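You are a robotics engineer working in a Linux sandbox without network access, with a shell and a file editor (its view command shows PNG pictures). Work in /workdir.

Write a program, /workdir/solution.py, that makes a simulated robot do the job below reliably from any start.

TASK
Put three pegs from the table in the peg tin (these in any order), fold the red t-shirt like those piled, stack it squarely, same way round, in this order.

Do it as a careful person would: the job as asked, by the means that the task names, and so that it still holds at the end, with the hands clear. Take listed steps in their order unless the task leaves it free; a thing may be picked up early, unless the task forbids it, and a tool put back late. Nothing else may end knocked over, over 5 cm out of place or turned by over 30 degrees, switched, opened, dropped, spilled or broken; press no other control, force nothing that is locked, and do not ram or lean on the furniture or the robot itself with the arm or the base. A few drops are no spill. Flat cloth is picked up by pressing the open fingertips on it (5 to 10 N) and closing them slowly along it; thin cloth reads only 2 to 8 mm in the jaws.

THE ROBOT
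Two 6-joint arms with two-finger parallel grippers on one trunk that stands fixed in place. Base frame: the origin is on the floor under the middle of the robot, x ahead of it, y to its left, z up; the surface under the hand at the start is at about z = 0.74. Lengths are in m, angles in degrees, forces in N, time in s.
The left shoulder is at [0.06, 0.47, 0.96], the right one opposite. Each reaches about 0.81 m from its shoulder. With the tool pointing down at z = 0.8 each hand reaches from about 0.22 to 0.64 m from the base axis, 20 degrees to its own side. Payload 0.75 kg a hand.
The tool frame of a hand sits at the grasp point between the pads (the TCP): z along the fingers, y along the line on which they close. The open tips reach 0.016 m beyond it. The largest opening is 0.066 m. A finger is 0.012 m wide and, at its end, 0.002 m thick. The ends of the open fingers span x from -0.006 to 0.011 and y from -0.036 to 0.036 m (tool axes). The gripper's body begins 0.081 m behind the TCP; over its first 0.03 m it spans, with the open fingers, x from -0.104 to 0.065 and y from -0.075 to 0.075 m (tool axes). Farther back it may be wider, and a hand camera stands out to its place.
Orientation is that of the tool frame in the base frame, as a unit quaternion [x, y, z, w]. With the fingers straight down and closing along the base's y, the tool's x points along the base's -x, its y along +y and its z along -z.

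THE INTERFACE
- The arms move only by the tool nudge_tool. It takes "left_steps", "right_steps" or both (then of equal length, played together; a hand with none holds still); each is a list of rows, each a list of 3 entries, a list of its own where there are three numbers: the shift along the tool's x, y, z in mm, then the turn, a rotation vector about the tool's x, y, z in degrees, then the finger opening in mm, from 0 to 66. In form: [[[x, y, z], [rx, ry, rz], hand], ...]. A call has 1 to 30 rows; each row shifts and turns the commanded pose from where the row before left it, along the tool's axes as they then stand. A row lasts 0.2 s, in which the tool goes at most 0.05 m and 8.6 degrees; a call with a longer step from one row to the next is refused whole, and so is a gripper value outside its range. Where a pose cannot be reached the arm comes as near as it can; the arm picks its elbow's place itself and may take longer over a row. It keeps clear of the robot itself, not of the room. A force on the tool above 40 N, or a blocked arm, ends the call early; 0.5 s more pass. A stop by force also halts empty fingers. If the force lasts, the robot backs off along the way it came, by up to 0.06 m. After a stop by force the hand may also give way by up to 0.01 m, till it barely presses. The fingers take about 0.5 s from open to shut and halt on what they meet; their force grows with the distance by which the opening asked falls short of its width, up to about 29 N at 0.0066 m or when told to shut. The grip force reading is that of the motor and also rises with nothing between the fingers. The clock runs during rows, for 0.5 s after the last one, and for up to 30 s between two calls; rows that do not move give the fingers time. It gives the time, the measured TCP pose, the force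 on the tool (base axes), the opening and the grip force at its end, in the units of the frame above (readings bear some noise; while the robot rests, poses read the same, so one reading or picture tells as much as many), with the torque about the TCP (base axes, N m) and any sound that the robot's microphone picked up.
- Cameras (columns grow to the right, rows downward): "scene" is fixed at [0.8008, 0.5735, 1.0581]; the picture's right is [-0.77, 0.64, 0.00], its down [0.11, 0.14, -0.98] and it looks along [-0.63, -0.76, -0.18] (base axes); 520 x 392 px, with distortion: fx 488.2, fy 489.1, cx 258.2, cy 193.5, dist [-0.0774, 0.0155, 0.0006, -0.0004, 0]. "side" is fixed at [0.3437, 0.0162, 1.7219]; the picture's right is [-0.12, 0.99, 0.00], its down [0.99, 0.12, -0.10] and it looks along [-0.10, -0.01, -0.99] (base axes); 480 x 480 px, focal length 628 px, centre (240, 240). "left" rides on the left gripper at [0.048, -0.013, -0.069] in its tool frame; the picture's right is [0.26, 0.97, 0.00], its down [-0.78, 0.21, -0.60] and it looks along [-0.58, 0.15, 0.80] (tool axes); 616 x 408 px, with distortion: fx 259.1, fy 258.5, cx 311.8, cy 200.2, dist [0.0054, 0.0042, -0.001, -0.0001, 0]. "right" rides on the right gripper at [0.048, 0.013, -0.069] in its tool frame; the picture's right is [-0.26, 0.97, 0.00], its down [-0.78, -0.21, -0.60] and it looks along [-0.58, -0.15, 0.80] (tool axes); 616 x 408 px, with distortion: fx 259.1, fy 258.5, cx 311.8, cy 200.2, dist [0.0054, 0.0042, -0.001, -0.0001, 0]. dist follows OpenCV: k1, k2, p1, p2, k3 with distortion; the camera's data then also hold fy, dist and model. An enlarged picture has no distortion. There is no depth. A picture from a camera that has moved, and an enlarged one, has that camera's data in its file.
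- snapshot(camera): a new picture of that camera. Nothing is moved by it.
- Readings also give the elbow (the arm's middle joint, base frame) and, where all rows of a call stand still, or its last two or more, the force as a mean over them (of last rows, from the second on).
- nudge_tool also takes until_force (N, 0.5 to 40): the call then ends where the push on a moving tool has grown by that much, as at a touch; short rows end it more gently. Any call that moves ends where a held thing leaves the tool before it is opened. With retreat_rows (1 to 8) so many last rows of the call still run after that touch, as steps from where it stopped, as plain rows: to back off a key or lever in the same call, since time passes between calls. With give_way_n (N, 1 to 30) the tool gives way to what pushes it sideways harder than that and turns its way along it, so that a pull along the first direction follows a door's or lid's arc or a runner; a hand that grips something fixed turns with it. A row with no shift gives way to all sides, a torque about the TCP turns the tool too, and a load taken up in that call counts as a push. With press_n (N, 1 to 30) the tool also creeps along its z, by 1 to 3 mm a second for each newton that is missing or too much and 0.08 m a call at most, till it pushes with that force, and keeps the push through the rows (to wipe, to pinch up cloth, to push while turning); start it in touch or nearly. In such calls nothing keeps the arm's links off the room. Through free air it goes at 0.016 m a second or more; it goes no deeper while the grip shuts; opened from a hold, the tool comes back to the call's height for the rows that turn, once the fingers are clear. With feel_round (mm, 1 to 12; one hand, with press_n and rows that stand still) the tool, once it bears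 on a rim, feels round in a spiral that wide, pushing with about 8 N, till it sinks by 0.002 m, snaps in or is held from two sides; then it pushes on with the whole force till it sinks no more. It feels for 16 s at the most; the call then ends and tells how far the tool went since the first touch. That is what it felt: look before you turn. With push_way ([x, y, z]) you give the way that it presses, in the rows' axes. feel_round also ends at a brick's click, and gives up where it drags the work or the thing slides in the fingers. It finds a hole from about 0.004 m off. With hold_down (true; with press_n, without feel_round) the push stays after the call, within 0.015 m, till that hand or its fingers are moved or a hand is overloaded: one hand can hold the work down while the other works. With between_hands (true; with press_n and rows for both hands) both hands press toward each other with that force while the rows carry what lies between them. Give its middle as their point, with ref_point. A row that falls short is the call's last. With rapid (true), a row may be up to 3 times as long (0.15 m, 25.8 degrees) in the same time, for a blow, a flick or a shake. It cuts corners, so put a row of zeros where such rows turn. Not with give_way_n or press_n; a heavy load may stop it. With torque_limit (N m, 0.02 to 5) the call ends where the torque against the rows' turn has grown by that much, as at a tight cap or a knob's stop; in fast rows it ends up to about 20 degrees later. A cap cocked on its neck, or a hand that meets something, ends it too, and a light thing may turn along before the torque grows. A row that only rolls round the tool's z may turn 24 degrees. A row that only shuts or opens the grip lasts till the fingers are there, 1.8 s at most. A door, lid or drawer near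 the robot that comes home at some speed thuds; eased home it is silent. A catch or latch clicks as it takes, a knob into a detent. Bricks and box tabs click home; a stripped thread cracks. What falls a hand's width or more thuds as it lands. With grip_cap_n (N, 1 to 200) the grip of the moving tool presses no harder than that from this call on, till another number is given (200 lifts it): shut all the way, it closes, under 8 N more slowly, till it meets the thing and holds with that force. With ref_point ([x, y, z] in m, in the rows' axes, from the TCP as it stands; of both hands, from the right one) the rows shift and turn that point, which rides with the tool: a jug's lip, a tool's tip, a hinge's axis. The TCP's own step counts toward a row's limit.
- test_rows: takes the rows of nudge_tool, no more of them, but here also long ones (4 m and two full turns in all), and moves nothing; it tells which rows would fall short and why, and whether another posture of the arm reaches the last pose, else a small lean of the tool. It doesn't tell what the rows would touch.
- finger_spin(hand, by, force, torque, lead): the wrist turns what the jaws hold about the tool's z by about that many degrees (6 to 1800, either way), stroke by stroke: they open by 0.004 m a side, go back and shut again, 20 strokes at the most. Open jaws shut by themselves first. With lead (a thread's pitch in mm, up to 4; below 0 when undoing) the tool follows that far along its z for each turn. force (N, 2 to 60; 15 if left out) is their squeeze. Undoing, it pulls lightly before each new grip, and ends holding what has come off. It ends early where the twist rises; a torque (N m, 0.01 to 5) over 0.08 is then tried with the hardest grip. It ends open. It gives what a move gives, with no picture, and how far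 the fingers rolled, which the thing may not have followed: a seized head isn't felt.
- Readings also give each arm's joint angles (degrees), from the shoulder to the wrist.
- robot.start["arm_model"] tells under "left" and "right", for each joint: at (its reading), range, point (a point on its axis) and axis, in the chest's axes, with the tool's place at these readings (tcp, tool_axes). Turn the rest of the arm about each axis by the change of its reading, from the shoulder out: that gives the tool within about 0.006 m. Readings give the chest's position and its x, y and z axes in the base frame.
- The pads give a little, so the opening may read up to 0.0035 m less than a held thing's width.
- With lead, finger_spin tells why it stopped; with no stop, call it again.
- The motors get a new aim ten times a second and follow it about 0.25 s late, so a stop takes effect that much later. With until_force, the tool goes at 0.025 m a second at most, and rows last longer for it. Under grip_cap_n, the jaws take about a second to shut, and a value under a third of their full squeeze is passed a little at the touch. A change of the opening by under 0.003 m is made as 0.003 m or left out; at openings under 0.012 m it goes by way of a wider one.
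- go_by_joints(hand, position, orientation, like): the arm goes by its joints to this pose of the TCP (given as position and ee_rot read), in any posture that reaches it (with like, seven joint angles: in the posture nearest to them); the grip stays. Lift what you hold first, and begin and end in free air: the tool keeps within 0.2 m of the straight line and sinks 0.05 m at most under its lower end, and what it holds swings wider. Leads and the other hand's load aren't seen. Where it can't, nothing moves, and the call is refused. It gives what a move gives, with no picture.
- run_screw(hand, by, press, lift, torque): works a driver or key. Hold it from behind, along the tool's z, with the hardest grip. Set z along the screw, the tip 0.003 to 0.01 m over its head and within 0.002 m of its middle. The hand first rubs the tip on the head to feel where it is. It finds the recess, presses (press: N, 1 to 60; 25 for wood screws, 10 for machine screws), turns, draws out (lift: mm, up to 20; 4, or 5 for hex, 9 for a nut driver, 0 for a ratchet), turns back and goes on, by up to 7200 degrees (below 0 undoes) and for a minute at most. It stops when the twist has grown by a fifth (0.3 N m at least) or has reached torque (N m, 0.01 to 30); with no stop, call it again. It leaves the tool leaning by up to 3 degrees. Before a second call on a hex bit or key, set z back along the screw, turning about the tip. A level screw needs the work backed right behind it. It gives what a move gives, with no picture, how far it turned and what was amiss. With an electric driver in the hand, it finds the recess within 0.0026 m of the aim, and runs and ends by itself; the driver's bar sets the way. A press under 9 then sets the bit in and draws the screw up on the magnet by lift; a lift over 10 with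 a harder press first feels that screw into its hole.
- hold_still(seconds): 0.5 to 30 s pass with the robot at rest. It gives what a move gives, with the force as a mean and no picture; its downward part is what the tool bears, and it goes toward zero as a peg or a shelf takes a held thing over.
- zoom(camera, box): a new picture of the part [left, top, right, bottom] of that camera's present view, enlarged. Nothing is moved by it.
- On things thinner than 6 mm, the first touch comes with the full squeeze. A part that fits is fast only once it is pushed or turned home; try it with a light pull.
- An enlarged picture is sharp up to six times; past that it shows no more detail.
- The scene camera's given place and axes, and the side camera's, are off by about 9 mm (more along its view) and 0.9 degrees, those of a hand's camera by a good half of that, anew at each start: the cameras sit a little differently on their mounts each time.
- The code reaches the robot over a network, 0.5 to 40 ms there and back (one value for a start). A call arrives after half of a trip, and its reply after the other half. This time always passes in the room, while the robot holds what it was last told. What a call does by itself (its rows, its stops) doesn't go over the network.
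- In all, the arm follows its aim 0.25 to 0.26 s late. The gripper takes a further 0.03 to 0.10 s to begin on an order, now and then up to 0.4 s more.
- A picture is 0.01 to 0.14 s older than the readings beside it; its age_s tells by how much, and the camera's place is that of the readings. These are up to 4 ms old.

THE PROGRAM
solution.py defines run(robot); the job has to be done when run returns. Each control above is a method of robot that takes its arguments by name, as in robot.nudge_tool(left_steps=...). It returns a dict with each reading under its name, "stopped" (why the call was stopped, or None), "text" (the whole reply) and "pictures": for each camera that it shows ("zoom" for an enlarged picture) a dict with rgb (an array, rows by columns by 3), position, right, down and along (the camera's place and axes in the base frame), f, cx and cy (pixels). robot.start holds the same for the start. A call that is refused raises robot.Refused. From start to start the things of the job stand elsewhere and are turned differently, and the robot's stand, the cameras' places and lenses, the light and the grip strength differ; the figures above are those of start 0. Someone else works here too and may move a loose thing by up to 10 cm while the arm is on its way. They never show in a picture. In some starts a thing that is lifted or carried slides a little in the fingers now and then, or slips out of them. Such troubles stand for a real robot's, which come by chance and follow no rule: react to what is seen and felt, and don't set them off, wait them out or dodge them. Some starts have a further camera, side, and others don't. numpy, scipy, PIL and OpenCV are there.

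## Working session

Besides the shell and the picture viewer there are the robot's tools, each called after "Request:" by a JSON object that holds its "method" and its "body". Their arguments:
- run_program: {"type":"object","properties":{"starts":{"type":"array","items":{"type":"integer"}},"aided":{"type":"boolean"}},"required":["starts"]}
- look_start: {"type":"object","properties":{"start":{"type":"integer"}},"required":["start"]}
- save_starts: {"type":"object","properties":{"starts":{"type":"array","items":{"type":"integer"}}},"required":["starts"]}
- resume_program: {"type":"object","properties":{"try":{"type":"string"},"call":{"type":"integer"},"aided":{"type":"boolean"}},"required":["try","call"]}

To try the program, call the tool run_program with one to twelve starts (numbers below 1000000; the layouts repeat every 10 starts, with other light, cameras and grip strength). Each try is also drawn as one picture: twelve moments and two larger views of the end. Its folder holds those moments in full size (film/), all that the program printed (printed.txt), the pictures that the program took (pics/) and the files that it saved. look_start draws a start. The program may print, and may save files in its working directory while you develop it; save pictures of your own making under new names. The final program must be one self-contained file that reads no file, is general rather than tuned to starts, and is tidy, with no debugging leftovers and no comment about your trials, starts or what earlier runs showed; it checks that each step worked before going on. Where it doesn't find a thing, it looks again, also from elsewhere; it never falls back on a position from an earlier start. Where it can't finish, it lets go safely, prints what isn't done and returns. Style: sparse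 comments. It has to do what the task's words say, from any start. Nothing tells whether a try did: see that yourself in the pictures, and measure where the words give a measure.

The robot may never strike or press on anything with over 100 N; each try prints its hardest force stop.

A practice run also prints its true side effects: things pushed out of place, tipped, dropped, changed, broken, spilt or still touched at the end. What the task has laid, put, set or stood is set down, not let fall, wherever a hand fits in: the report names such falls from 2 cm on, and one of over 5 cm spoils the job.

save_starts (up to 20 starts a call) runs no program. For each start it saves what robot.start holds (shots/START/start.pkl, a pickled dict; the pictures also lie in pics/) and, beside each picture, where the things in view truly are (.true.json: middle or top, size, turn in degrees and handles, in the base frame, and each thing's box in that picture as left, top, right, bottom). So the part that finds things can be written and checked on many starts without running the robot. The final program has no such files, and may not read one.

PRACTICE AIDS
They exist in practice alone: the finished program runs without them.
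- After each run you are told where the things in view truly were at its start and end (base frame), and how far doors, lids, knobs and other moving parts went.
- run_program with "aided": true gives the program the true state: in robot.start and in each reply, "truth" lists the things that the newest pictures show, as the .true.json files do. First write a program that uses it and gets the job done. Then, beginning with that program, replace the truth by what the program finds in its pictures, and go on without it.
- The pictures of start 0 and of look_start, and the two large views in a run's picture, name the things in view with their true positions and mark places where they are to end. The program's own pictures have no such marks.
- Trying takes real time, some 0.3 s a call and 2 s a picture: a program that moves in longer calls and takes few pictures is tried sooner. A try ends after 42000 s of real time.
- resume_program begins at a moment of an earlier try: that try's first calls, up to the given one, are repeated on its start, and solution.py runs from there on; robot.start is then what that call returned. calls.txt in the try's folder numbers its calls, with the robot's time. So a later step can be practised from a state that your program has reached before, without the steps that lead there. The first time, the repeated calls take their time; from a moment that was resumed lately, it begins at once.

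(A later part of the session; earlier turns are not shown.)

```bash
cd /workdir; ls; ls runs; cat dev/base1.py; cat dev/sheet.py; cat solution.py | tail -120
```

```text
dev
pics
runs
shots
solution.py
start0
tmp
002_start1
003_start0
004_start0
004_start1
004_start2
004_start3
004_start4
004_start9
005_start0
005_start1
005_start11
005_start12
005_start14
005_start16
005_start19
005_start2
005_start4
005_start6
005_start8
005_start9
007_start1
007_start11
007_start12
007_start14
007_start19
007_start2
007_start21
007_start22
007_start24
007_start29
007_start4
007_start9
import time, json, pickle
import numpy as np, cv2
from scipy.spatial.transform import Rotation as Rot, Slerp
H=('left','right')
LOG=[]; TXT=[]
def say(*a):
    TXT.append(' '.join(str(x) for x in a)); open('log.txt','w').write('\n'.join(TXT)+'\n')
def pose(yaw=0,tilt=0,tdir=None):
    R0=Rot.from_matrix([[-1,0,0],[0,1,0],[0,0,-1]])
    t=np.radians(yaw if tdir is None else tdir)
    return Rot.from_rotvec(np.radians(tilt)*np.array([np.sin(t),-np.cos(t),0]))*Rot.from_euler('z',yaw,degrees=True)*R0
SH={'left':np.array([.06,.47,.96]),'right':np.array([.06,-.47,.96])}
def heading(h,p): return np.degrees(np.arctan2(p[1]-SH[h][1],p[0]-SH[h][0]))
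def reach_ok(h,p,R,margin=0.01):
    z=R.apply([0,0,1]); w=np.array(p)-0.2*z-SH[h]
    r=np.hypot(w[0],w[1]); d=np.linalg.norm(w)
    if d>0.604-margin: return False
    a=np.arctan2(r,w[2])-np.arccos((.3059**2+d*d-.09)/(2*.3059*d))
    if np.degrees(a)-11.3>68: return False
    e=np.array([w[0]/r*np.sin(a),w[1]/r*np.sin(a),np.cos(a)])*.3059
    f=(w-e)/.3
    return np.degrees(np.arccos(np.clip(f@z,-1,1)))<123
def radial(h,p,t0=0,yaw=None):
    y=heading(h,p) if yaw is None else yaw
    for t in range(t0,90,2):
        if reach_ok(h,p,pose(y,t)): return pose(y,t)
    say('unreachable',h,p)
    return pose(y,45)
class Bot:
    def __init__(s,robot):
        s.r=robot; s.last=robot.start; s.t0=time.time()
        s.p={h:np.array(s.last[h+'_position']) for h in H}
        s.R={h:Rot.from_quat(s.last[h+'_ee_rot']) for h in H}
        s.g={h:(66. if s.last[h+'_finger_force']<5 else 0) for h in H}
        s.n=0
    def rep(s,tag=''):
        o=s.last
        say(f'#{s.n}',tag,'t',o['t'],f'real {time.time()-s.t0:.0f}','stopped',o['stopped'])
        for h in H:
            say('   ',h[0],s.p[h].round(3),'e',((np.array(o[h+'_position'])-s.p[h])*1000).round(0),'r',np.degrees((Rot.from_quat(o[h+'_ee_rot'])*s.R[h].inv()).as_rotvec()).round(0),'F',o[h+'_force'],'w',o[h+'_gripper_width'],o[h+'_finger_force'])
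        extra=[l for l in o['text'].split('\n') if not l.startswith(('t:','left','right','chest'))]
        if extra: say('    TEXT',extra)
    def path(s,segs,tag='',**kw):
        hs=[h for h in H if any(h in g for g in segs)]
        rows={h:[] for h in hs}
        for sg in segs:
            n=sg.get('n',1); step=sg.get('step',.045); rot=sg.get('rot',8.4)
            tg={}
            for h in hs:
                p,R,g=sg.get(h,(None,None,None))
                tg[h]=(s.p[h] if p is None else np.array(p,float),s.R[h] if R is None else R,s.g[h] if g is None else g)
                n=max(n,int(np.ceil(np.linalg.norm(tg[h][0]-s.p[h])/step)),int(np.ceil(np.degrees((s.R[h].inv()*tg[h][1]).magnitude())/rot)))
            for h,(p,R,g) in tg.items():
                d=(p-s.p[h])/n; rv=(s.R[h].inv()*R).as_rotvec()/n; Rc=s.R[h]
                for i in range(n):
                    rows[h].append([(Rc.inv().apply(d)*1000).tolist(),np.degrees(rv).tolist(),float(s.g[h]+(g-s.g[h])*(i+1)/n)]); Rc=Rc*Rot.from_rotvec(rv)
                    if not reach_ok(h,s.p[h]+d*(i+1),Rc,0): say('   row out of reach',h,(s.p[h]+d*(i+1)).round(3))
                s.p[h]=p; s.R[h]=R; s.g[h]=g
        N=len(rows[hs[0]])
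        for i in range(0,N,30):
            s.last=s.r.nudge_tool(**{h+'_steps':rows[h][i:i+30] for h in hs},**kw); s.n+=1
            s.rep(f'{tag} rows {N}')
            if s.last['stopped'] or (i+30>=N and max(np.linalg.norm(s.p[h]-s.last[h+'_position']) for h in hs)>.06):
                say('SHORT',s.last['text']); s.sync(hs); break
        return s.last
    def sync(s,hs=H):
        for h in hs:
            s.p[h]=np.array(s.last[h+'_position']); s.R[h]=Rot.from_quat(s.last[h+'_ee_rot'])
def shot(b,cam,tag='',box=None):
    o=b.r.snapshot(camera=cam) if box is None else b.r.zoom(camera=cam,box=box); b.n+=1
    c=o['pictures'][cam if box is None else 'zoom']
    LOG.append(dict(cam=cam,tag=tag,pic=c,truth=o.get('truth'),state={k:v for k,v in b.last.items() if k not in('pictures','text')}))
    return o
def dump():
    pickle.dump(LOG,open('log.pkl','wb'))
def thing(o,name):
    return [t for t in o['truth'] if t['name']==name]
def peek(b,tag):
    shot(b,'scene',tag); o=shot(b,'side',tag)
    t=thing(o,'red t-shirt') or thing(LOG[-2],'red t-shirt')
    if t: say('   shirt',{k:t[0].get(k) for k in('own_corners','neck','lies_open','top_z')})
    dump()
    return t[0] if t else None
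import pickle,sys,numpy as np,cv2
# usage: sheet.py out run starts cams tags [w]
out,run,starts,cams,tags=sys.argv[1:6]; W=int(sys.argv[6]) if len(sys.argv)>6 else 300
rows=[]
for s in starts.split(','):
    L=pickle.load(open(f'runs/{run}_start{s}/log.pkl','rb'))
    ims=[]
    for e in L:
        if e['cam'] in cams.split(',') and (tags=='all' or e['tag'] in tags.split(',')):
            im=e['pic']['rgb'][:,:,::-1]; im=cv2.resize(im,(W,int(W*.8)),interpolation=cv2.INTER_AREA).copy()
            cv2.putText(im,f"{s} {e['tag']}",(3,14),0,.5,(0,255,0),1); ims.append(im)
    rows.append(ims)
n=max(map(len,rows)); z=rows[0][0]*0
cv2.imwrite(out,np.vstack([np.hstack(r+[z]*(n-len(r))) for r in rows]))
    if d>0.604-margin: return False
    a=np.arctan2(r,w[2])-np.arccos((.3059**2+d*d-.09)/(2*.3059*d))
    if np.degrees(a)-11.3>68: return False
    e=np.array([w[0]/r*np.sin(a),w[1]/r*np.sin(a),np.cos(a)])*.3059
    f=(w-e)/.3
    return np.degrees(np.arccos(np.clip(f@z,-1,1)))<123
def radial(h,p,t0=0,yaw=None):
    y=heading(h,p) if yaw is None else yaw
    for t in range(t0,90,2):
        if reach_ok(h,p,pose(y,t)): return pose(y,t)
    say('unreachable',h,p)
    return pose(y,45)
class Bot:
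    def __init__(s,robot):
        s.r=robot; s.last=robot.start; s.t0=time.time()
        s.p={h:np.array(s.last[h+'_position']) for h in H}
        s.R={h:Rot.from_quat(s.last[h+'_ee_rot']) for h in H}
        s.g={h:(66. if s.last[h+'_finger_force']<5 else 0) for h in H}
        s.n=0
    def rep(s,tag=''):
        o=s.last
        say(f'#{s.n}',tag,'t',o['t'],f'real {time.time()-s.t0:.0f}','stopped',o['stopped'])
        for h in H:
            say('   ',h[0],s.p[h].round(3),'e',((np.array(o[h+'_position'])-s.p[h])*1000).round(0),'r',np.degrees((Rot.from_quat(o[h+'_ee_rot'])*s.R[h].inv()).as_rotvec()).round(0),'F',o[h+'_force'],'w',o[h+'_gripper_width'],o[h+'_finger_force'])
        extra=[l for l in o['text'].split('\n') if not l.startswith(('t:','left','right','chest'))]
        if extra: say('    TEXT',extra)
    def path(s,segs,tag='',**kw):
        hs=[h for h in H if any(h in g for g in segs)]
        rows={h:[] for h in hs}
        for sg in segs:
            n=sg.get('n',1); step=sg.get('step',.045); rot=sg.get('rot',8.4)
            tg={}
            for h in hs:
                p,R,g=sg.get(h,(None,None,None))
                tg[h]=(s.p[h] if p is None else np.array(p,float),s.R[h] if R is None else R,s.g[h] if g is None else g)
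                n=max(n,int(np.ceil(np.linalg.norm(tg[h][0]-s.p[h])/step)),int(np.ceil(np.degrees((s.R[h].inv()*tg[h][1]).magnitude())/rot)))
            for h,(p,R,g) in tg.items():
                d=(p-s.p[h])/n; rv=(s.R[h].inv()*R).as_rotvec()/n; Rc=s.R[h]
                for i in range(n):
                    rows[h].append([(Rc.inv().apply(d)*1000).tolist(),np.degrees(rv).tolist(),float(s.g[h]+(g-s.g[h])*(i+1)/n)]); Rc=Rc*Rot.from_rotvec(rv)
                    if not reach_ok(h,s.p[h]+d*(i+1),Rc,0): say('   row out of reach',h,(s.p[h]+d*(i+1)).round(3))
                s.p[h]=p; s.R[h]=R; s.g[h]=g
        N=len(rows[hs[0]])
        for i in range(0,N,30):
            s.last=s.r.nudge_tool(**{h+'_steps':rows[h][i:i+30] for h in hs},**kw); s.n+=1
            s.rep(f'{tag} rows {N}')
            if s.last['stopped'] or (i+30>=N and max(np.linalg.norm(s.p[h]-s.last[h+'_position']) for h in hs)>.06):
                say('SHORT',s.last['text']); s.sync(hs); break
        return s.last
    def sync(s,hs=H):
        for h in hs:
            s.p[h]=np.array(s.last[h+'_position']); s.R[h]=Rot.from_quat(s.last[h+'_ee_rot'])
def shot(b,cam,tag='',box=None):
    o=b.r.snapshot(camera=cam) if box is None else b.r.zoom(camera=cam,box=box); b.n+=1
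    c=o['pictures'][cam if box is None else 'zoom']
    LOG.append(dict(cam=cam,tag=tag,pic=c,truth=o.get('truth'),state={k:v for k,v in b.last.items() if k not in('pictures','text')}))
    return o
def dump():
    pickle.dump(LOG,open('log.pkl','wb'))
def thing(o,name):
    return [t for t in o['truth'] if t['name']==name]
def peek(b,tag):
    shot(b,'scene',tag); o=shot(b,'side',tag)
    t=thing(o,'red t-shirt') or thing(LOG[-2],'red t-shirt')
    if t: say('   shirt',{k:t[0].get(k) for k in('own_corners','neck','lies_open','top_z')})
    dump()
    return t[0] if t else None
def run(robot):
    b=Bot(robot)
    S=IDS[round(float(robot.start['pictures']['scene']['position'][0]),4)]
    #      rgrasp yaw shake lay depth nclose
    V={1:(0,35,0,0,8,3),2:(1,35,0,0,12,3),4:(0,60,0,0,12,5),9:(1,60,1,0,8,5),
       11:(0,35,1,0,12,3),12:(0,35,0,1,8,3),14:(1,35,0,1,12,3),19:(0,60,1,1,12,5),
       21:(2,35,0,0,12,4),22:(2,35,0,2,12,4),24:(0,35,0,2,16,4),29:(1,60,0,2,5,4)}[S]
    rg,yaw,shake,lay,depth,ncl=V; say(V)
    T=thing(robot.start,'red t-shirt')[0]
    oc=np.array(T['own_corners']); c=np.array(T['centre'])
    ax=(oc[1]-oc[0])[:2]; ax/=np.linalg.norm(ax); ex=np.array([ax[1],-ax[0]])
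    def loc(a,e): return np.r_[oc[0][:2]+a*ax+e*ex,0.74]
    def inward(p,d): 
        v=(c-p)[:2]; return np.r_[p[:2]+d*v/np.linalg.norm(v),0.74]
    G={'left':inward(oc[1],.012),'right':[inward(loc(-.036,.013),.02),loc(-.018,-.003),loc(-.012,-.018)][rg]}
    Rg={h:radial(h,G[h]+[0,0,.0],10) for h in G}
    op=45
    up=lambda h,d: G[h]+[0,0,.016]-d*Rg[h].apply([0,0,1])
    b.path([{h:(up(h,.1),Rg[h],op) for h in G}],'above')
    if S==1:
        for h in H:
            for yw,tl in ((0,0),(90,0),(60,20),(80,30)):
              sg=1 if h=='right' else -1
              for x in (.26,.24,.22,.2,.18):
                p=np.array([x,-sg*.1,.755]); R=pose(sg*yw,tl)
                rows=[[(b.R[h].inv().apply(p+[0.05,0,.12]-b.p[h])*1000).tolist(),np.degrees((b.R[h].inv()*R).as_rotvec()).tolist(),30],[(R.inv().apply([-.05,0,-.12])*1000).tolist(),[0,0,0],30]]
                o=robot.test_rows(**{h+'_steps':rows}); b.n+=1
                say(h,yw,tl,x,o['text'][:300].replace('\n',' | '))
        say({k:v for k,v in o.items() if k not in('text','truth')})
    dz=lambda h,d: up(h,0)-[0,0,d*.001]
    b.path([{h:(up(h,.01),Rg[h],op) for h in G},{h:(dz(h,depth-2),None,None) for h in G},{h:(dz(h,depth-1),None,None) for h in G},{h:(dz(h,depth),None,0) for h in G}|{'n':ncl},{'n':1}],'pinch')
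    for h in G: shot(b,h,'pinched')
    y0=0.08; w=.155
    def both(x,z,t=0,w=w,**k): 
        return {h:((x,y0+sg*w,z),radial(h,(x,y0+sg*w,z),t,-sg*(yaw if x<.55 else min(yaw,38))),None) for h,sg in(('left',1),('right',-1))}|k
    b.path([{h:(b.p[h]+[0,0,.08],None,None) for h in G},both(.42,1.0,20,.13),both(.44,1.2,30,.155),{'n':2}],'lift')
    peek(b,'lift')
    if shake:
        b.path([both(.44,1.12,30,step=.14),both(.44,1.24,30,step=.14),both(.44,1.12,30,step=.14),both(.44,1.22,30,step=.14),{'n':2}],'shake',rapid=True)
        peek(b,'shake')
    if lay==0:
        b.path([both(.66,1.19,40),{'n':2}],'out'); peek(b,'out')
        b.path([both(.66,1.1,40),both(.58,.97,30),both(.44,.85,20),both(.33,.79,15),both(.27,.768,15)],'lay')
    elif lay==1:
        b.path([both(.62,1.18,40,step=.1,rot=20),both(.6,1.05,40,step=.14,rot=20),both(.52,.93,30,step=.14,rot=20),both(.42,.84,20,step=.14,rot=20),both(.33,.79,15,rot=20),both(.27,.768,15)],'lay',rapid=True)
    else:
        b.path([both(.66,1.19,40),both(.68,1.05,40),both(.68,.9,30),both(.6,.82,20),both(.33,.79,15),both(.27,.768,15)],'lay')
    peek(b,'lay')
    b.path([{h:(None,None,40) for h in G},{h:(b.p[h]+[0,0,.06],None,None) for h in G},{'left':((.33,.25,1.05),pose(-20,-20),66),'right':((.33,-.15,1.05),pose(20,-20),66)}],'away')
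    peek(b,'away'); shot(b,'left','away'); shot(b,'right','away')
    b.path([{'left':((.35,.45,1.05),pose(-90,10),66),'right':((.35,-.3,1.05),pose(90,10),66)}],'away2')
    peek(b,'away2'); shot(b,'left','away2'); shot(b,'right','away2')
    dump()
```

```bash
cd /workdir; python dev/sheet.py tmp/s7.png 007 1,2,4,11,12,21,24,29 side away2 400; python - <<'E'
import cv2,numpy as np
im=cv2.imread('/workdir/tmp/s7.png'); h=im.shape[0]//8
t=[cv2.resize(im[i*h:(i+1)*h],(400,400)) for i in range(8)]
cv2.imwrite('/workdir/tmp/s7.png',np.vstack([np.hstack(t[:4]),np.hstack(t[4:])]))
E
grep -v "^left\|^right" runs/007_start1/log.txt | cut -c1-200 | head -70; for s in 9 14 19 24; do echo == $s; grep -n -A3 "stopped [^N]" runs/007_start$s/log.txt | cut -c1-250; done
```

```text
(0, 35, 0, 0, 8, 3)
#1 above rows 8 t 2.1 real 5 stopped None
    l [0.328 0.237 0.854] e [-3. -4. -2.] r [-0.  0. -0.] F [3.6, -2.9, -2.7] w 0.0449 0.1
    r [0.309 0.027 0.854] e [ 4. -5. -1.] r [-1.  0. -1.] F [-3.8, -7.9, 0.7] w 0.0449 0.3
{'stopped': None, 'right hand would fall short': "row 2 (row 2: the arm would meet the robot's body; short by 0.081 m and 0.0 degrees; no clear posture reaches the last pose from here)", 'pictures': {
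#42 pinch rows 8 t 10.8 real 336 stopped None
    l [0.341 0.226 0.748] e [  2. -10.  11.] r [-2. -1. -0.] F [-4.1, 0.3, 16.4] w 0.0074 3.0
    r [0.317 0.042 0.748] e [ 5.  5. 11.] r [ 1. -1. -0.] F [-2.1, -2.9, 9.3] w 0.0035 20.8
#45 lift rows 14 t 14.2 real 426 stopped None
    l [0.44  0.235 1.2  ] e [-4. -0. -2.] r [-0.  0. -0.] F [-4.4, 2.5, -5.1] w 0.0027 20.7
    r [ 0.44  -0.075  1.2  ] e [-8.  3. -3.] r [-1.  0.  1.] F [-6.8, -6.7, -8.3] w 0.0031 21.0
   shirt {'own_corners': [[0.407, -0.061, 1.139], [0.441, 0.236, 1.182], [0.462, 0.256, 0.885], [0.471, -0.103, 0.931]], 'neck': [0.457, 0.023, 0.84], 'lies_open': 0.14, 'top_z': 1.202}
#48 out rows 7 t 16.2 real 466 stopped None
    l [0.66  0.235 1.19 ] e [-2.  1. -4.] r [-1.  1. -0.] F [-8.9, 2.5, -5.6] w 0.0027 21.5
    r [ 0.66  -0.075  1.19 ] e [-4.  2. -7.] r [-0.  1.  0.] F [-11.6, -6.0, -4.9] w 0.0031 21.0
   shirt {'own_corners': [[0.652, -0.058, 1.132], [0.669, 0.233, 1.173], [0.707, 0.239, 0.881], [0.679, -0.108, 0.933]], 'neck': [0.671, 0.012, 0.843], 'lies_open': 0.12, 'top_z': 1.203}
#51 lay rows 16 t 20.0 real 539 stopped None
    l [0.27  0.235 0.768] e [ 2. -4.  1.] r [-1. -0.  0.] F [3.3, -2.4, -3.4] w 0.0027 21.0
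    r [ 0.27  -0.075  0.768] e [ 3. -0. -5.] r [-1. -0.  0.] F [3.1, 5.5, -3.1] w 0.0031 20.8
   shirt {'own_corners': [[0.256, -0.041, 0.741], [0.278, 0.236, 0.753], [0.584, 0.281, 0.744], [0.548, -0.097, 0.762]], 'neck': [0.639, 0.027, 0.742], 'lies_open': 0.83, 'top_z': 0.766}
#54 away rows 9 t 23.1 real 573 stopped None
    l [0.33 0.25 1.05] e [-4.  2. -1.] r [-1. -0. -1.] F [-4.6, 4.1, -2.3] w 0.0655 0.2
    r [ 0.33 -0.15  1.05] e [ 0.  2. -2.] r [-0. -0.  1.] F [-4.6, -5.8, -2.6] w 0.0659 0.0
   shirt {'own_corners': [[0.249, -0.027, 0.742], [0.279, 0.232, 0.743], [0.582, 0.282, 0.744], [0.548, -0.097, 0.762]], 'neck': [0.639, 0.028, 0.742], 'lies_open': 0.84, 'top_z': 0.767}
#59 away2 rows 9 t 25.6 real 582 stopped None
    l [0.35 0.45 1.05] e [ 1.  0. -4.] r [-1.  0.  0.] F [4.7, -0.8, 1.3] w 0.0655 0.0
    r [ 0.35 -0.3   1.05] e [ 1.  1. -0.] r [-0.  0. -0.] F [4.7, 1.8, 1.2] w 0.0659 0.0
   shirt {'own_corners': [[0.249, -0.027, 0.742], [0.279, 0.232, 0.743], [0.582, 0.282, 0.744], [0.548, -0.097, 0.762]], 'neck': [0.639, 0.028, 0.742], 'lies_open': 0.84, 'top_z': 0.767}
== 9
5:#2 pinch rows 11 t 4.6 real 48 stopped stopped in row 6 (left hand): the force on the tool passed its limit at 46 N (the readings are from after the stop); the commanded pose is now the measured one
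6-    l [0.257 0.303 0.748] e [-0.  1. 11.] r [-1. -0.  0.] F [0.2, 3.4, 6.3] w 0.0452 1.2
7-    r [0.328 0.132 0.748] e [ 6. -1. 14.] r [-0. -0. -0.] F [3.7, 7.7, 3.1] w 0.0364 0.9
8:    TEXT ['stops so far: 1, the hardest at 46 N', 'stopped in row 6 (left hand): the force on the tool passed its limit at 46 N (the readings are from after the stop); the commanded pose is now the measured one']
9-SHORT t: 4.6
10-left_position: [0.2565, 0.3039, 0.7586]
11-left_ee_rot: [0.34, 0.936, -0.033, 0.086]
--
31:stopped in row 6 (left hand): the force on the tool passed its limit at 46 N (the readings are from after the stop); the commanded pose is now the measured one
32-#5 lift rows 15 t 8.2 real 173 stopped None
33-    l [0.44  0.235 1.2  ] e [-2.  0. -6.] r [ 0.  1. -0.] F [-5.3, 1.8, -6.0] w 0.0017 22.2
34-    r [ 0.44  -0.075  1.2  ] e [-3. -2.  3.] r [0. 0. 1.] F [-7.9, -5.7, -8.5] w 0.0 16.7
== 14
5:#2 pinch rows 9 t 4.1 real 48 stopped stopped in row 6 (left hand): the force on the tool passed its limit at 46 N (the readings are from after the stop); the commanded pose is now the measured one
6-    l [0.355 0.21  0.744] e [-4. -0. 14.] r [-0.  0. -0.] F [-1.7, -1.6, 3.6] w 0.0397 0.0
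7-    r [0.441 0.047 0.744] e [-4.  5. 18.] r [-0.  0.  1.] F [6.4, 9.6, 2.5] w 0.0295 0.0
8:    TEXT ['stops so far: 1, the hardest at 46 N', 'stopped in row 6 (left hand): the force on the tool passed its limit at 46 N (the readings are from after the stop); the commanded pose is now the measured one']
9-SHORT t: 4.1
10-left_position: [0.3504, 0.2101, 0.7583]
11-left_ee_rot: [0.352, 0.932, -0.034, 0.08]
--
31:stopped in row 6 (left hand): the force on the tool passed its limit at 46 N (the readings are from after the stop); the commanded pose is now the measured one
32-#5 lift rows 14 t 7.5 real 164 stopped None
33-    l [0.44  0.235 1.2  ] e [ 1.  5. -1.] r [0. 0. 0.] F [-6.4, 2.6, -6.5] w 0.0015 20.5
34-    r [ 0.44  -0.075  1.2  ] e [-7. -3.  3.] r [ 0.  0. -0.] F [-6.4, -7.0, -7.5] w 0.0 16.7
== 19
5:#2 pinch rows 10 t 4.3 real 38 stopped stopped in row 4 (left hand): the force on the tool passed its limit at 65 N (the readings are from after the stop); the commanded pose is now the measured one
6-    l [0.257 0.303 0.744] e [-1. -1. 15.] r [-1.  0.  1.] F [-1.4, -0.1, 7.1] w 0.0437 0.0
7-    r [0.35  0.143 0.744] e [ 3.  1. 21.] r [ 1. -1. -0.] F [6.2, 11.6, 0.7] w 0.0439 0.2
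8:    TEXT ['stops so far: 1, the hardest at 65 N', 'stopped in row 4 (left hand): the force on the tool passed its limit at 65 N (the readings are from after the stop); the commanded pose is now the measured one']
9-SHORT t: 4.3
10-left_position: [0.2558, 0.3027, 0.7589]
11-left_ee_rot: [0.334, 0.938, -0.036, 0.083]
--
31:stopped in row 4 (left hand): the force on the tool passed its limit at 65 N (the readings are from after the stop); the commanded pose is now the measured one
32-#5 lift rows 15 t 7.9 real 170 stopped None
33-    l [0.44  0.235 1.2  ] e [-4. -1. -5.] r [ 1.  0. -1.] F [-5.7, 2.7, -5.3] w 0.0 19.4
34-    r [ 0.44  -0.075  1.2  ] e [-3. -4.  3.] r [-0.  1.  0.] F [-7.9, -7.2, -8.4] w 0.0023 27.1
== 24
5:#2 pinch rows 10 t 4.5 real 45 stopped stopped in row 6 (left hand): the force on the tool passed its limit at 53 N (the readings are from after the stop); the commanded pose is now the measured one
6-    l [0.355 0.21  0.74 ] e [-2.  2. 18.] r [-1.  0.  0.] F [0.1, 1.8, 1.0] w 0.0435 0.1
7-    r [0.461 0.06  0.74 ] e [ 3. 11. 29.] r [ 2. -1.  0.] F [7.2, 10.0, 1.6] w 0.034 0.1
8:    TEXT ['stops so far: 1, the hardest at 53 N', 'stopped in row 6 (left hand): the force on the tool passed its limit at 53 N (the readings are from after the stop); the commanded pose is now the measured one']
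9-SHORT t: 4.5
10-left_position: [0.3528, 0.2119, 0.7582]
11-left_ee_rot: [0.35, 0.932, -0.035, 0.083]
--
31:stopped in row 6 (left hand): the force on the tool passed its limit at 53 N (the readings are from after the stop); the commanded pose is now the measured one
32-#5 lift rows 14 t 7.9 real 173 stopped None
33-    l [0.44  0.235 1.2  ] e [-6. -4. -2.] r [-0.  1. -0.] F [-6.0, 1.1, -5.0] w 0.002 33.0
34-    r [ 0.44  -0.075  1.2  ] e [-8. -1.  5.] r [0. 0. 0.] F [-4.2, -3.2, -4.3] w 0.004 33.2
```

View /workdir/tmp/s7.png

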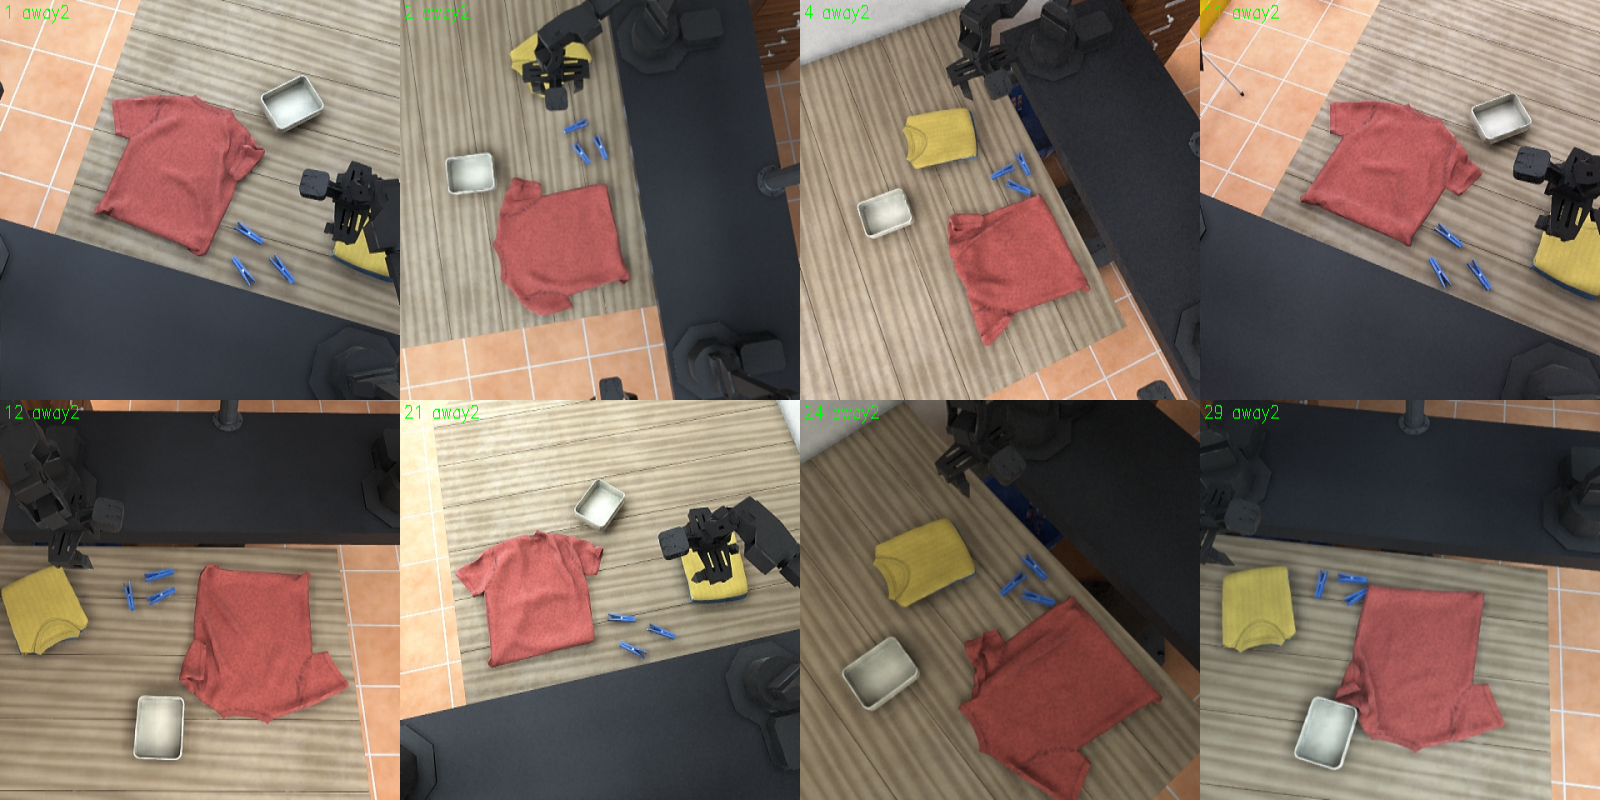

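```bash
cd /workdir; python - <<'E'
import pickle,cv2,numpy as np
ims=[]
for s,tag in ((1,'away'),(21,'away2')):
    L=pickle.load(open(f'runs/007_start{s}/log.pkl','rb'))
    ims.append(np.hstack([e['pic']['rgb'][:,:,::-1] for e in L if e['tag']==tag and e['cam'] in('left','right')]))
cv2.imwrite('tmp/h.png',np.vstack(ims))
print(L[-1]['pic'].keys()); print(L[-1]['truth'])
E
grep "^left\|^right" runs/007_start1/log.txt | cut -c1-170 | head -44; cat tmp/rect.py
```

```text
dict_keys(['position', 'right', 'down', 'along', 'f', 'cx', 'cy', 'fy', 'dist', 'model', 'age_s', 'rgb'])
[{'name': 'peg', 'centre': [0.227, -0.165, 0.748], 'size': [0.08, 0.009, 0.016], 'yaw': -128.0, 'tilt': 0, 'foot_top_z': [0.74, 0.756]}, {'name': 'peg tin', 'top': [0.693, -0.176, 0.744], 'size': [0.128, 0.098], 'yaw': -46.0}, {'name': 'peg', 'centre': [0.265, -0.265, 0.748], 'size': [0.08, 0.009, 0.016], 'yaw': 54.0, 'tilt': 0, 'foot_top_z': [0.74, 0.756]}, {'name': 'peg', 'centre': [0.33, -0.16, 0.748], 'size': [0.08, 0.009, 0.016], 'yaw': 71.0, 'tilt': 0, 'foot_top_z': [0.74, 0.756]}, {'name': 'red t-shirt', 'centre': [0.463, 0.073, 0.747], 'corners': [[0.56, -0.15, 0.744], [0.578, 0.291, 0.746], [0.267, 0.231, 0.742], [0.279, -0.066, 0.751]], 'top_z': 0.768, 'own_corners': [[0.306, -0.03, 0.742], [0.284, 0.232, 0.742], [0.578, 0.291, 0.746], [0.56, -0.146, 0.751]], 'lies_open': 0.83, 'neck': [0.638, 0.059, 0.742]}, {'name': 'peg jaw', 'centre': [0.254, -0.263, 0.748], 'moves': 'turns', 'axis': [0.0, 0.0, -1.0], 'pivot': [0.261, -0.262, 0.748], 'now': -0.0, 'shut_open': [0.0, 17.0]}, {'name': 'peg jaw', 'centre': [0.319, -0.162, 0.748], 'moves': 'turns', 'axis': [0.0, 0.0, -1.0], 'pivot': [0.326, -0.159, 0.748], 'now': -0.0, 'shut_open': [0.0, 17.0]}, {'name': 'folded yellow t-shirt', 'centre':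 [0.427, -0.459, 0.771], 'size': [0.189, 0.229, 0.021], 'yaw': -95.0, 'tilt': 0, 'foot_top_z': [0.761, 0.782]}, {'name': 'peg jaw', 'centre': [0.238, -0.168, 0.748], 'moves': 'turns', 'axis': [0.0, 0.0, -1.0], 'pivot': [0.231, -0.168, 0.748], 'now': -0.0, 'shut_open': [0.0, 17.0]}, {'name': 'folded blue t-shirt', 'centre': [0.425, -0.472, 0.75], 'size': [0.189, 0.229, 0.021], 'yaw': -97.0, 'tilt': 0, 'foot_top_z': [0.738, 0.762]}]
left 0 0 0.26 left hand would fall short: row 1, 2 (row 1: the arm would meet the other arm; short by 0.02 m and 6.0 degrees; no clear posture reaches the last pose from 
left 0 0 0.24 left hand would fall short: row 2 (row 2: the arm would meet the other arm; short by 0.13 m and 0.0 degrees; another posture of the arm reaches the last pos
left 0 0 0.22 left hand would fall short: row 2 (row 2: the arm would meet the other arm; short by 0.078 m and 0.0 degrees; no clear posture reaches the last pose from he
left 0 0 0.2 left hand would fall short: row 2 (row 2: the arm would meet the robot's body; short by 0.008 m and 0.0 degrees; no clear posture reaches the last pose from 
left 0 0 0.18 left hand would fall short: row 2 (row 2: the arm would meet the robot's body; short by 0.039 m and 0.0 degrees; no clear posture reaches the last pose from
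left 90 0 0.26 left hand would fall short: row 1, 2 (row 1: the arm would meet the other arm; short by 0.046 m and 17.0 degrees; no clear posture reaches the last pose fr
left 90 0 0.24 left hand would fall short: row 1, 2 (row 1: the arm would meet the other arm; short by 0.053 m and 19.0 degrees; no clear posture reaches the last pose fr
left 90 0 0.22 left hand would fall short: row 1, 2 (row 1: the arm would meet the other arm; short by 0.059 m and 20.0 degrees; no clear posture reaches the last pose fr
left 90 0 0.2 left hand would fall short: row 1, 2 (row 1: the arm would meet the other arm; short by 0.062 m and 20.0 degrees; no clear posture reaches the last pose fro
left 90 0 0.18 left hand would fall short: row 1, 2 (row 1: the arm would meet the other arm; short by 0.06 m and 18.0 degrees; no clear posture reaches the last pose fro
left 60 20 0.26 left hand would fall short: row 1, 2 (row 1: the arm would meet the other arm; short by 0.004 m and 1.0 degrees; no clear posture reaches the last pose fr
left 60 20 0.24 left hand would fall short: row 1, 2 (row 1: the arm would meet the other arm; short by 0.014 m and 2.0 degrees; no clear posture reaches the last pose fr
left 60 20 0.22 left hand would fall short: row 1, 2 (row 1: the arm would meet the other arm; short by 0.017 m and 3.0 degrees; no clear posture reaches the last pose fr
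left 60 20 0.2 left hand would fall short: row 2 (row 2: the arm would meet the robot's body; short by 0.062 m and 0.0 degrees; no clear posture reaches the last pose fro
left 60 20 0.18 left hand would fall short: row 2 (row 2: the arm would meet the robot's body; short by 0.08 m and 0.0 degrees; no clear posture reaches the last pose fro
left 80 30 0.26 every row is in reach
left 80 30 0.24 left hand would fall short: row 2 (row 2: the arm would meet the robot's body; short by 0.022 m and 0.0 degrees; no clear posture reaches the last pose fr
left 80 30 0.22 left hand would fall short: row 2 (row 2: the arm would meet the robot's body; short by 0.034 m and 0.0 degrees; no clear posture reaches the last pose fr
left 80 30 0.2 left hand would fall short: row 2 (row 2: the arm would meet the robot's body; short by 0.062 m and 0.0 degrees; no clear posture reaches the last pose fro
left 80 30 0.18 left hand would fall short: row 2 (row 2: the arm would meet the robot's body; short by 0.08 m and 0.0 degrees; no clear posture reaches the last pose fro
right 0 0 0.26 every row is in reach
right 0 0 0.24 every row is in reach
right 0 0 0.22 right hand would fall short: row 2 (row 2: the arm would meet the robot's body; short by 0.007 m and 0.0 degrees; no clear posture reaches the last pose fr
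right 0 0 0.2 right hand would fall short: row 2 (row 2: the arm would meet the robot's body; short by 0.008 m and 0.0 degrees; no clear posture reaches the last pose fro
right 0 0 0.18 right hand would fall short: row 2 (row 2: the arm would meet the robot's body; short by 0.041 m and 0.0 degrees; no clear posture reaches the last pose fr
right 90 0 0.26 every row is in reach
right 90 0 0.24 right hand would fall short: row 2 (row 2: the arm would meet the robot's body; short by 0.005 m and 0.0 degrees; no clear posture reaches the last pose f
right 90 0 0.22 right hand would fall short: row 2 (row 2: the arm would meet the robot's body; short by 0.008 m and 0.0 degrees; no clear posture reaches the last pose f
right 90 0 0.2 right hand would fall short: row 2 (row 2: the arm would meet the robot's body; short by 0.049 m and 0.0 degrees; no clear posture reaches the last pose fr
right 90 0 0.18 right hand would fall short: row 2 (row 2: the arm would meet the robot's body; short by 0.073 m and 0.0 degrees; no clear posture reaches the last pose f
right 60 20 0.26 every row is in reach
right 60 20 0.24 right hand would fall short: row 2 (row 2: the arm would meet the robot's body; short by 0.016 m and 0.0 degrees; no clear posture reaches the last pose 
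right 60 20 0.22 right hand would fall short: row 2 (row 2: the arm would meet the robot's body; short by 0.043 m and 0.0 degrees; no clear posture reaches the last pose 
right 60 20 0.2 right hand would fall short: row 2 (row 2: the arm would meet the robot's body; short by 0.061 m and 0.0 degrees; no clear posture reaches the last pose f
right 60 20 0.18 right hand would fall short: row 2 (row 2: the arm would meet the robot's body; short by 0.08 m and 0.0 degrees; no clear posture reaches the last pose f
right 80 30 0.26 every row is in reach
right 80 30 0.24 right hand would fall short: row 2 (row 2: the arm would meet the robot's body; short by 0.024 m and 0.0 degrees; no clear posture reaches the last pose 
right 80 30 0.22 right hand would fall short: row 2 (row 2: the arm would meet the robot's body; short by 0.029 m and 0.0 degrees; no clear posture reaches the last pose 
right 80 30 0.2 right hand would fall short: row 2 (row 2: the arm would meet the robot's body; short by 0.062 m and 0.0 degrees; no clear posture reaches the last pose f
right 80 30 0.18 right hand would fall short: row 2 (row 2: the arm would meet the robot's body; short by 0.081 m and 0.0 degrees; no clear posture reaches the last pose 
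import pickle,numpy as np,cv2
def proj(c,P):
    d=P-np.array(c['position']); z=d@np.array(c['along']); x=d@np.array(c['right'])/z; y=d@np.array(c['down'])/z
    if 'dist' in c:
        k1,k2,p1,p2,k3=c['dist']; r2=np.minimum(x*x+y*y,4); s=1+k1*r2+k2*r2*r2
        x,y=x*s+2*p1*x*y+p2*(r2+2*x*x), y*s+p1*(r2+2*y*y)+2*p2*x*y
    u=c['f']*x+c['cx']; v=c.get('fy',c['f'])*y+c['cy']
    u[z<0.01]=-1
    return u.astype(np.float32),v.astype(np.float32)
ims=[]
res=0.003
X,Y=np.meshgrid(np.arange(1.0,0.0,-res),np.arange(0.75,-0.75,-res),indexing='ij')
P=np.stack([X,Y,X*0+0.74],-1)
for s in range(20):
    d=pickle.load(open(f'shots/{s}/start.pkl','rb'))
    print(s,list(d['pictures']),d['pictures']['scene']['position'],d['pictures'].get('side',{}).get('position'),d['pictures']['left']['f'],d['chest position'])
    if s>=10: continue
    out=np.zeros(X.shape+(3,),np.uint8)
    for cam in ['scene','side']:
        c=d['pictures'][cam]; u,v=proj(c,P)
        w=cv2.remap(c['rgb'],u,v,1); m=w.sum(2)>0
        out[m]=w[m]
    out=out[:,:,::-1].copy()
    for x in np.arange(0,1,.1): cv2.line(out,(0,int((1-x)/res)),(1000,int((1-x)/res)),(90,90,90),1)
    for y in np.arange(-.7,.75,.1): cv2.line(out,(int((.75-y)/res),0),(int((.75-y)/res),1000),(90,90,90) if abs(y)>.01 else (0,0,0),1)
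    for sy in (.47,-.47):
        for r in (.6,.74): cv2.circle(out,(int((.75-sy)/res),int(.94/res)),int(r/res),(0,255,0) if sy>0 else (255,0,255),1)
    cv2.putText(out,str(s),(5,25),0,1,(0,255,0),2)
    ims.append(out)
ims+=[ims[0]*0]*2
cv2.imwrite('tmp/rect.png',np.vstack([np.hstack(ims[i*3:i*3+3]) for i in range(4)]))
```

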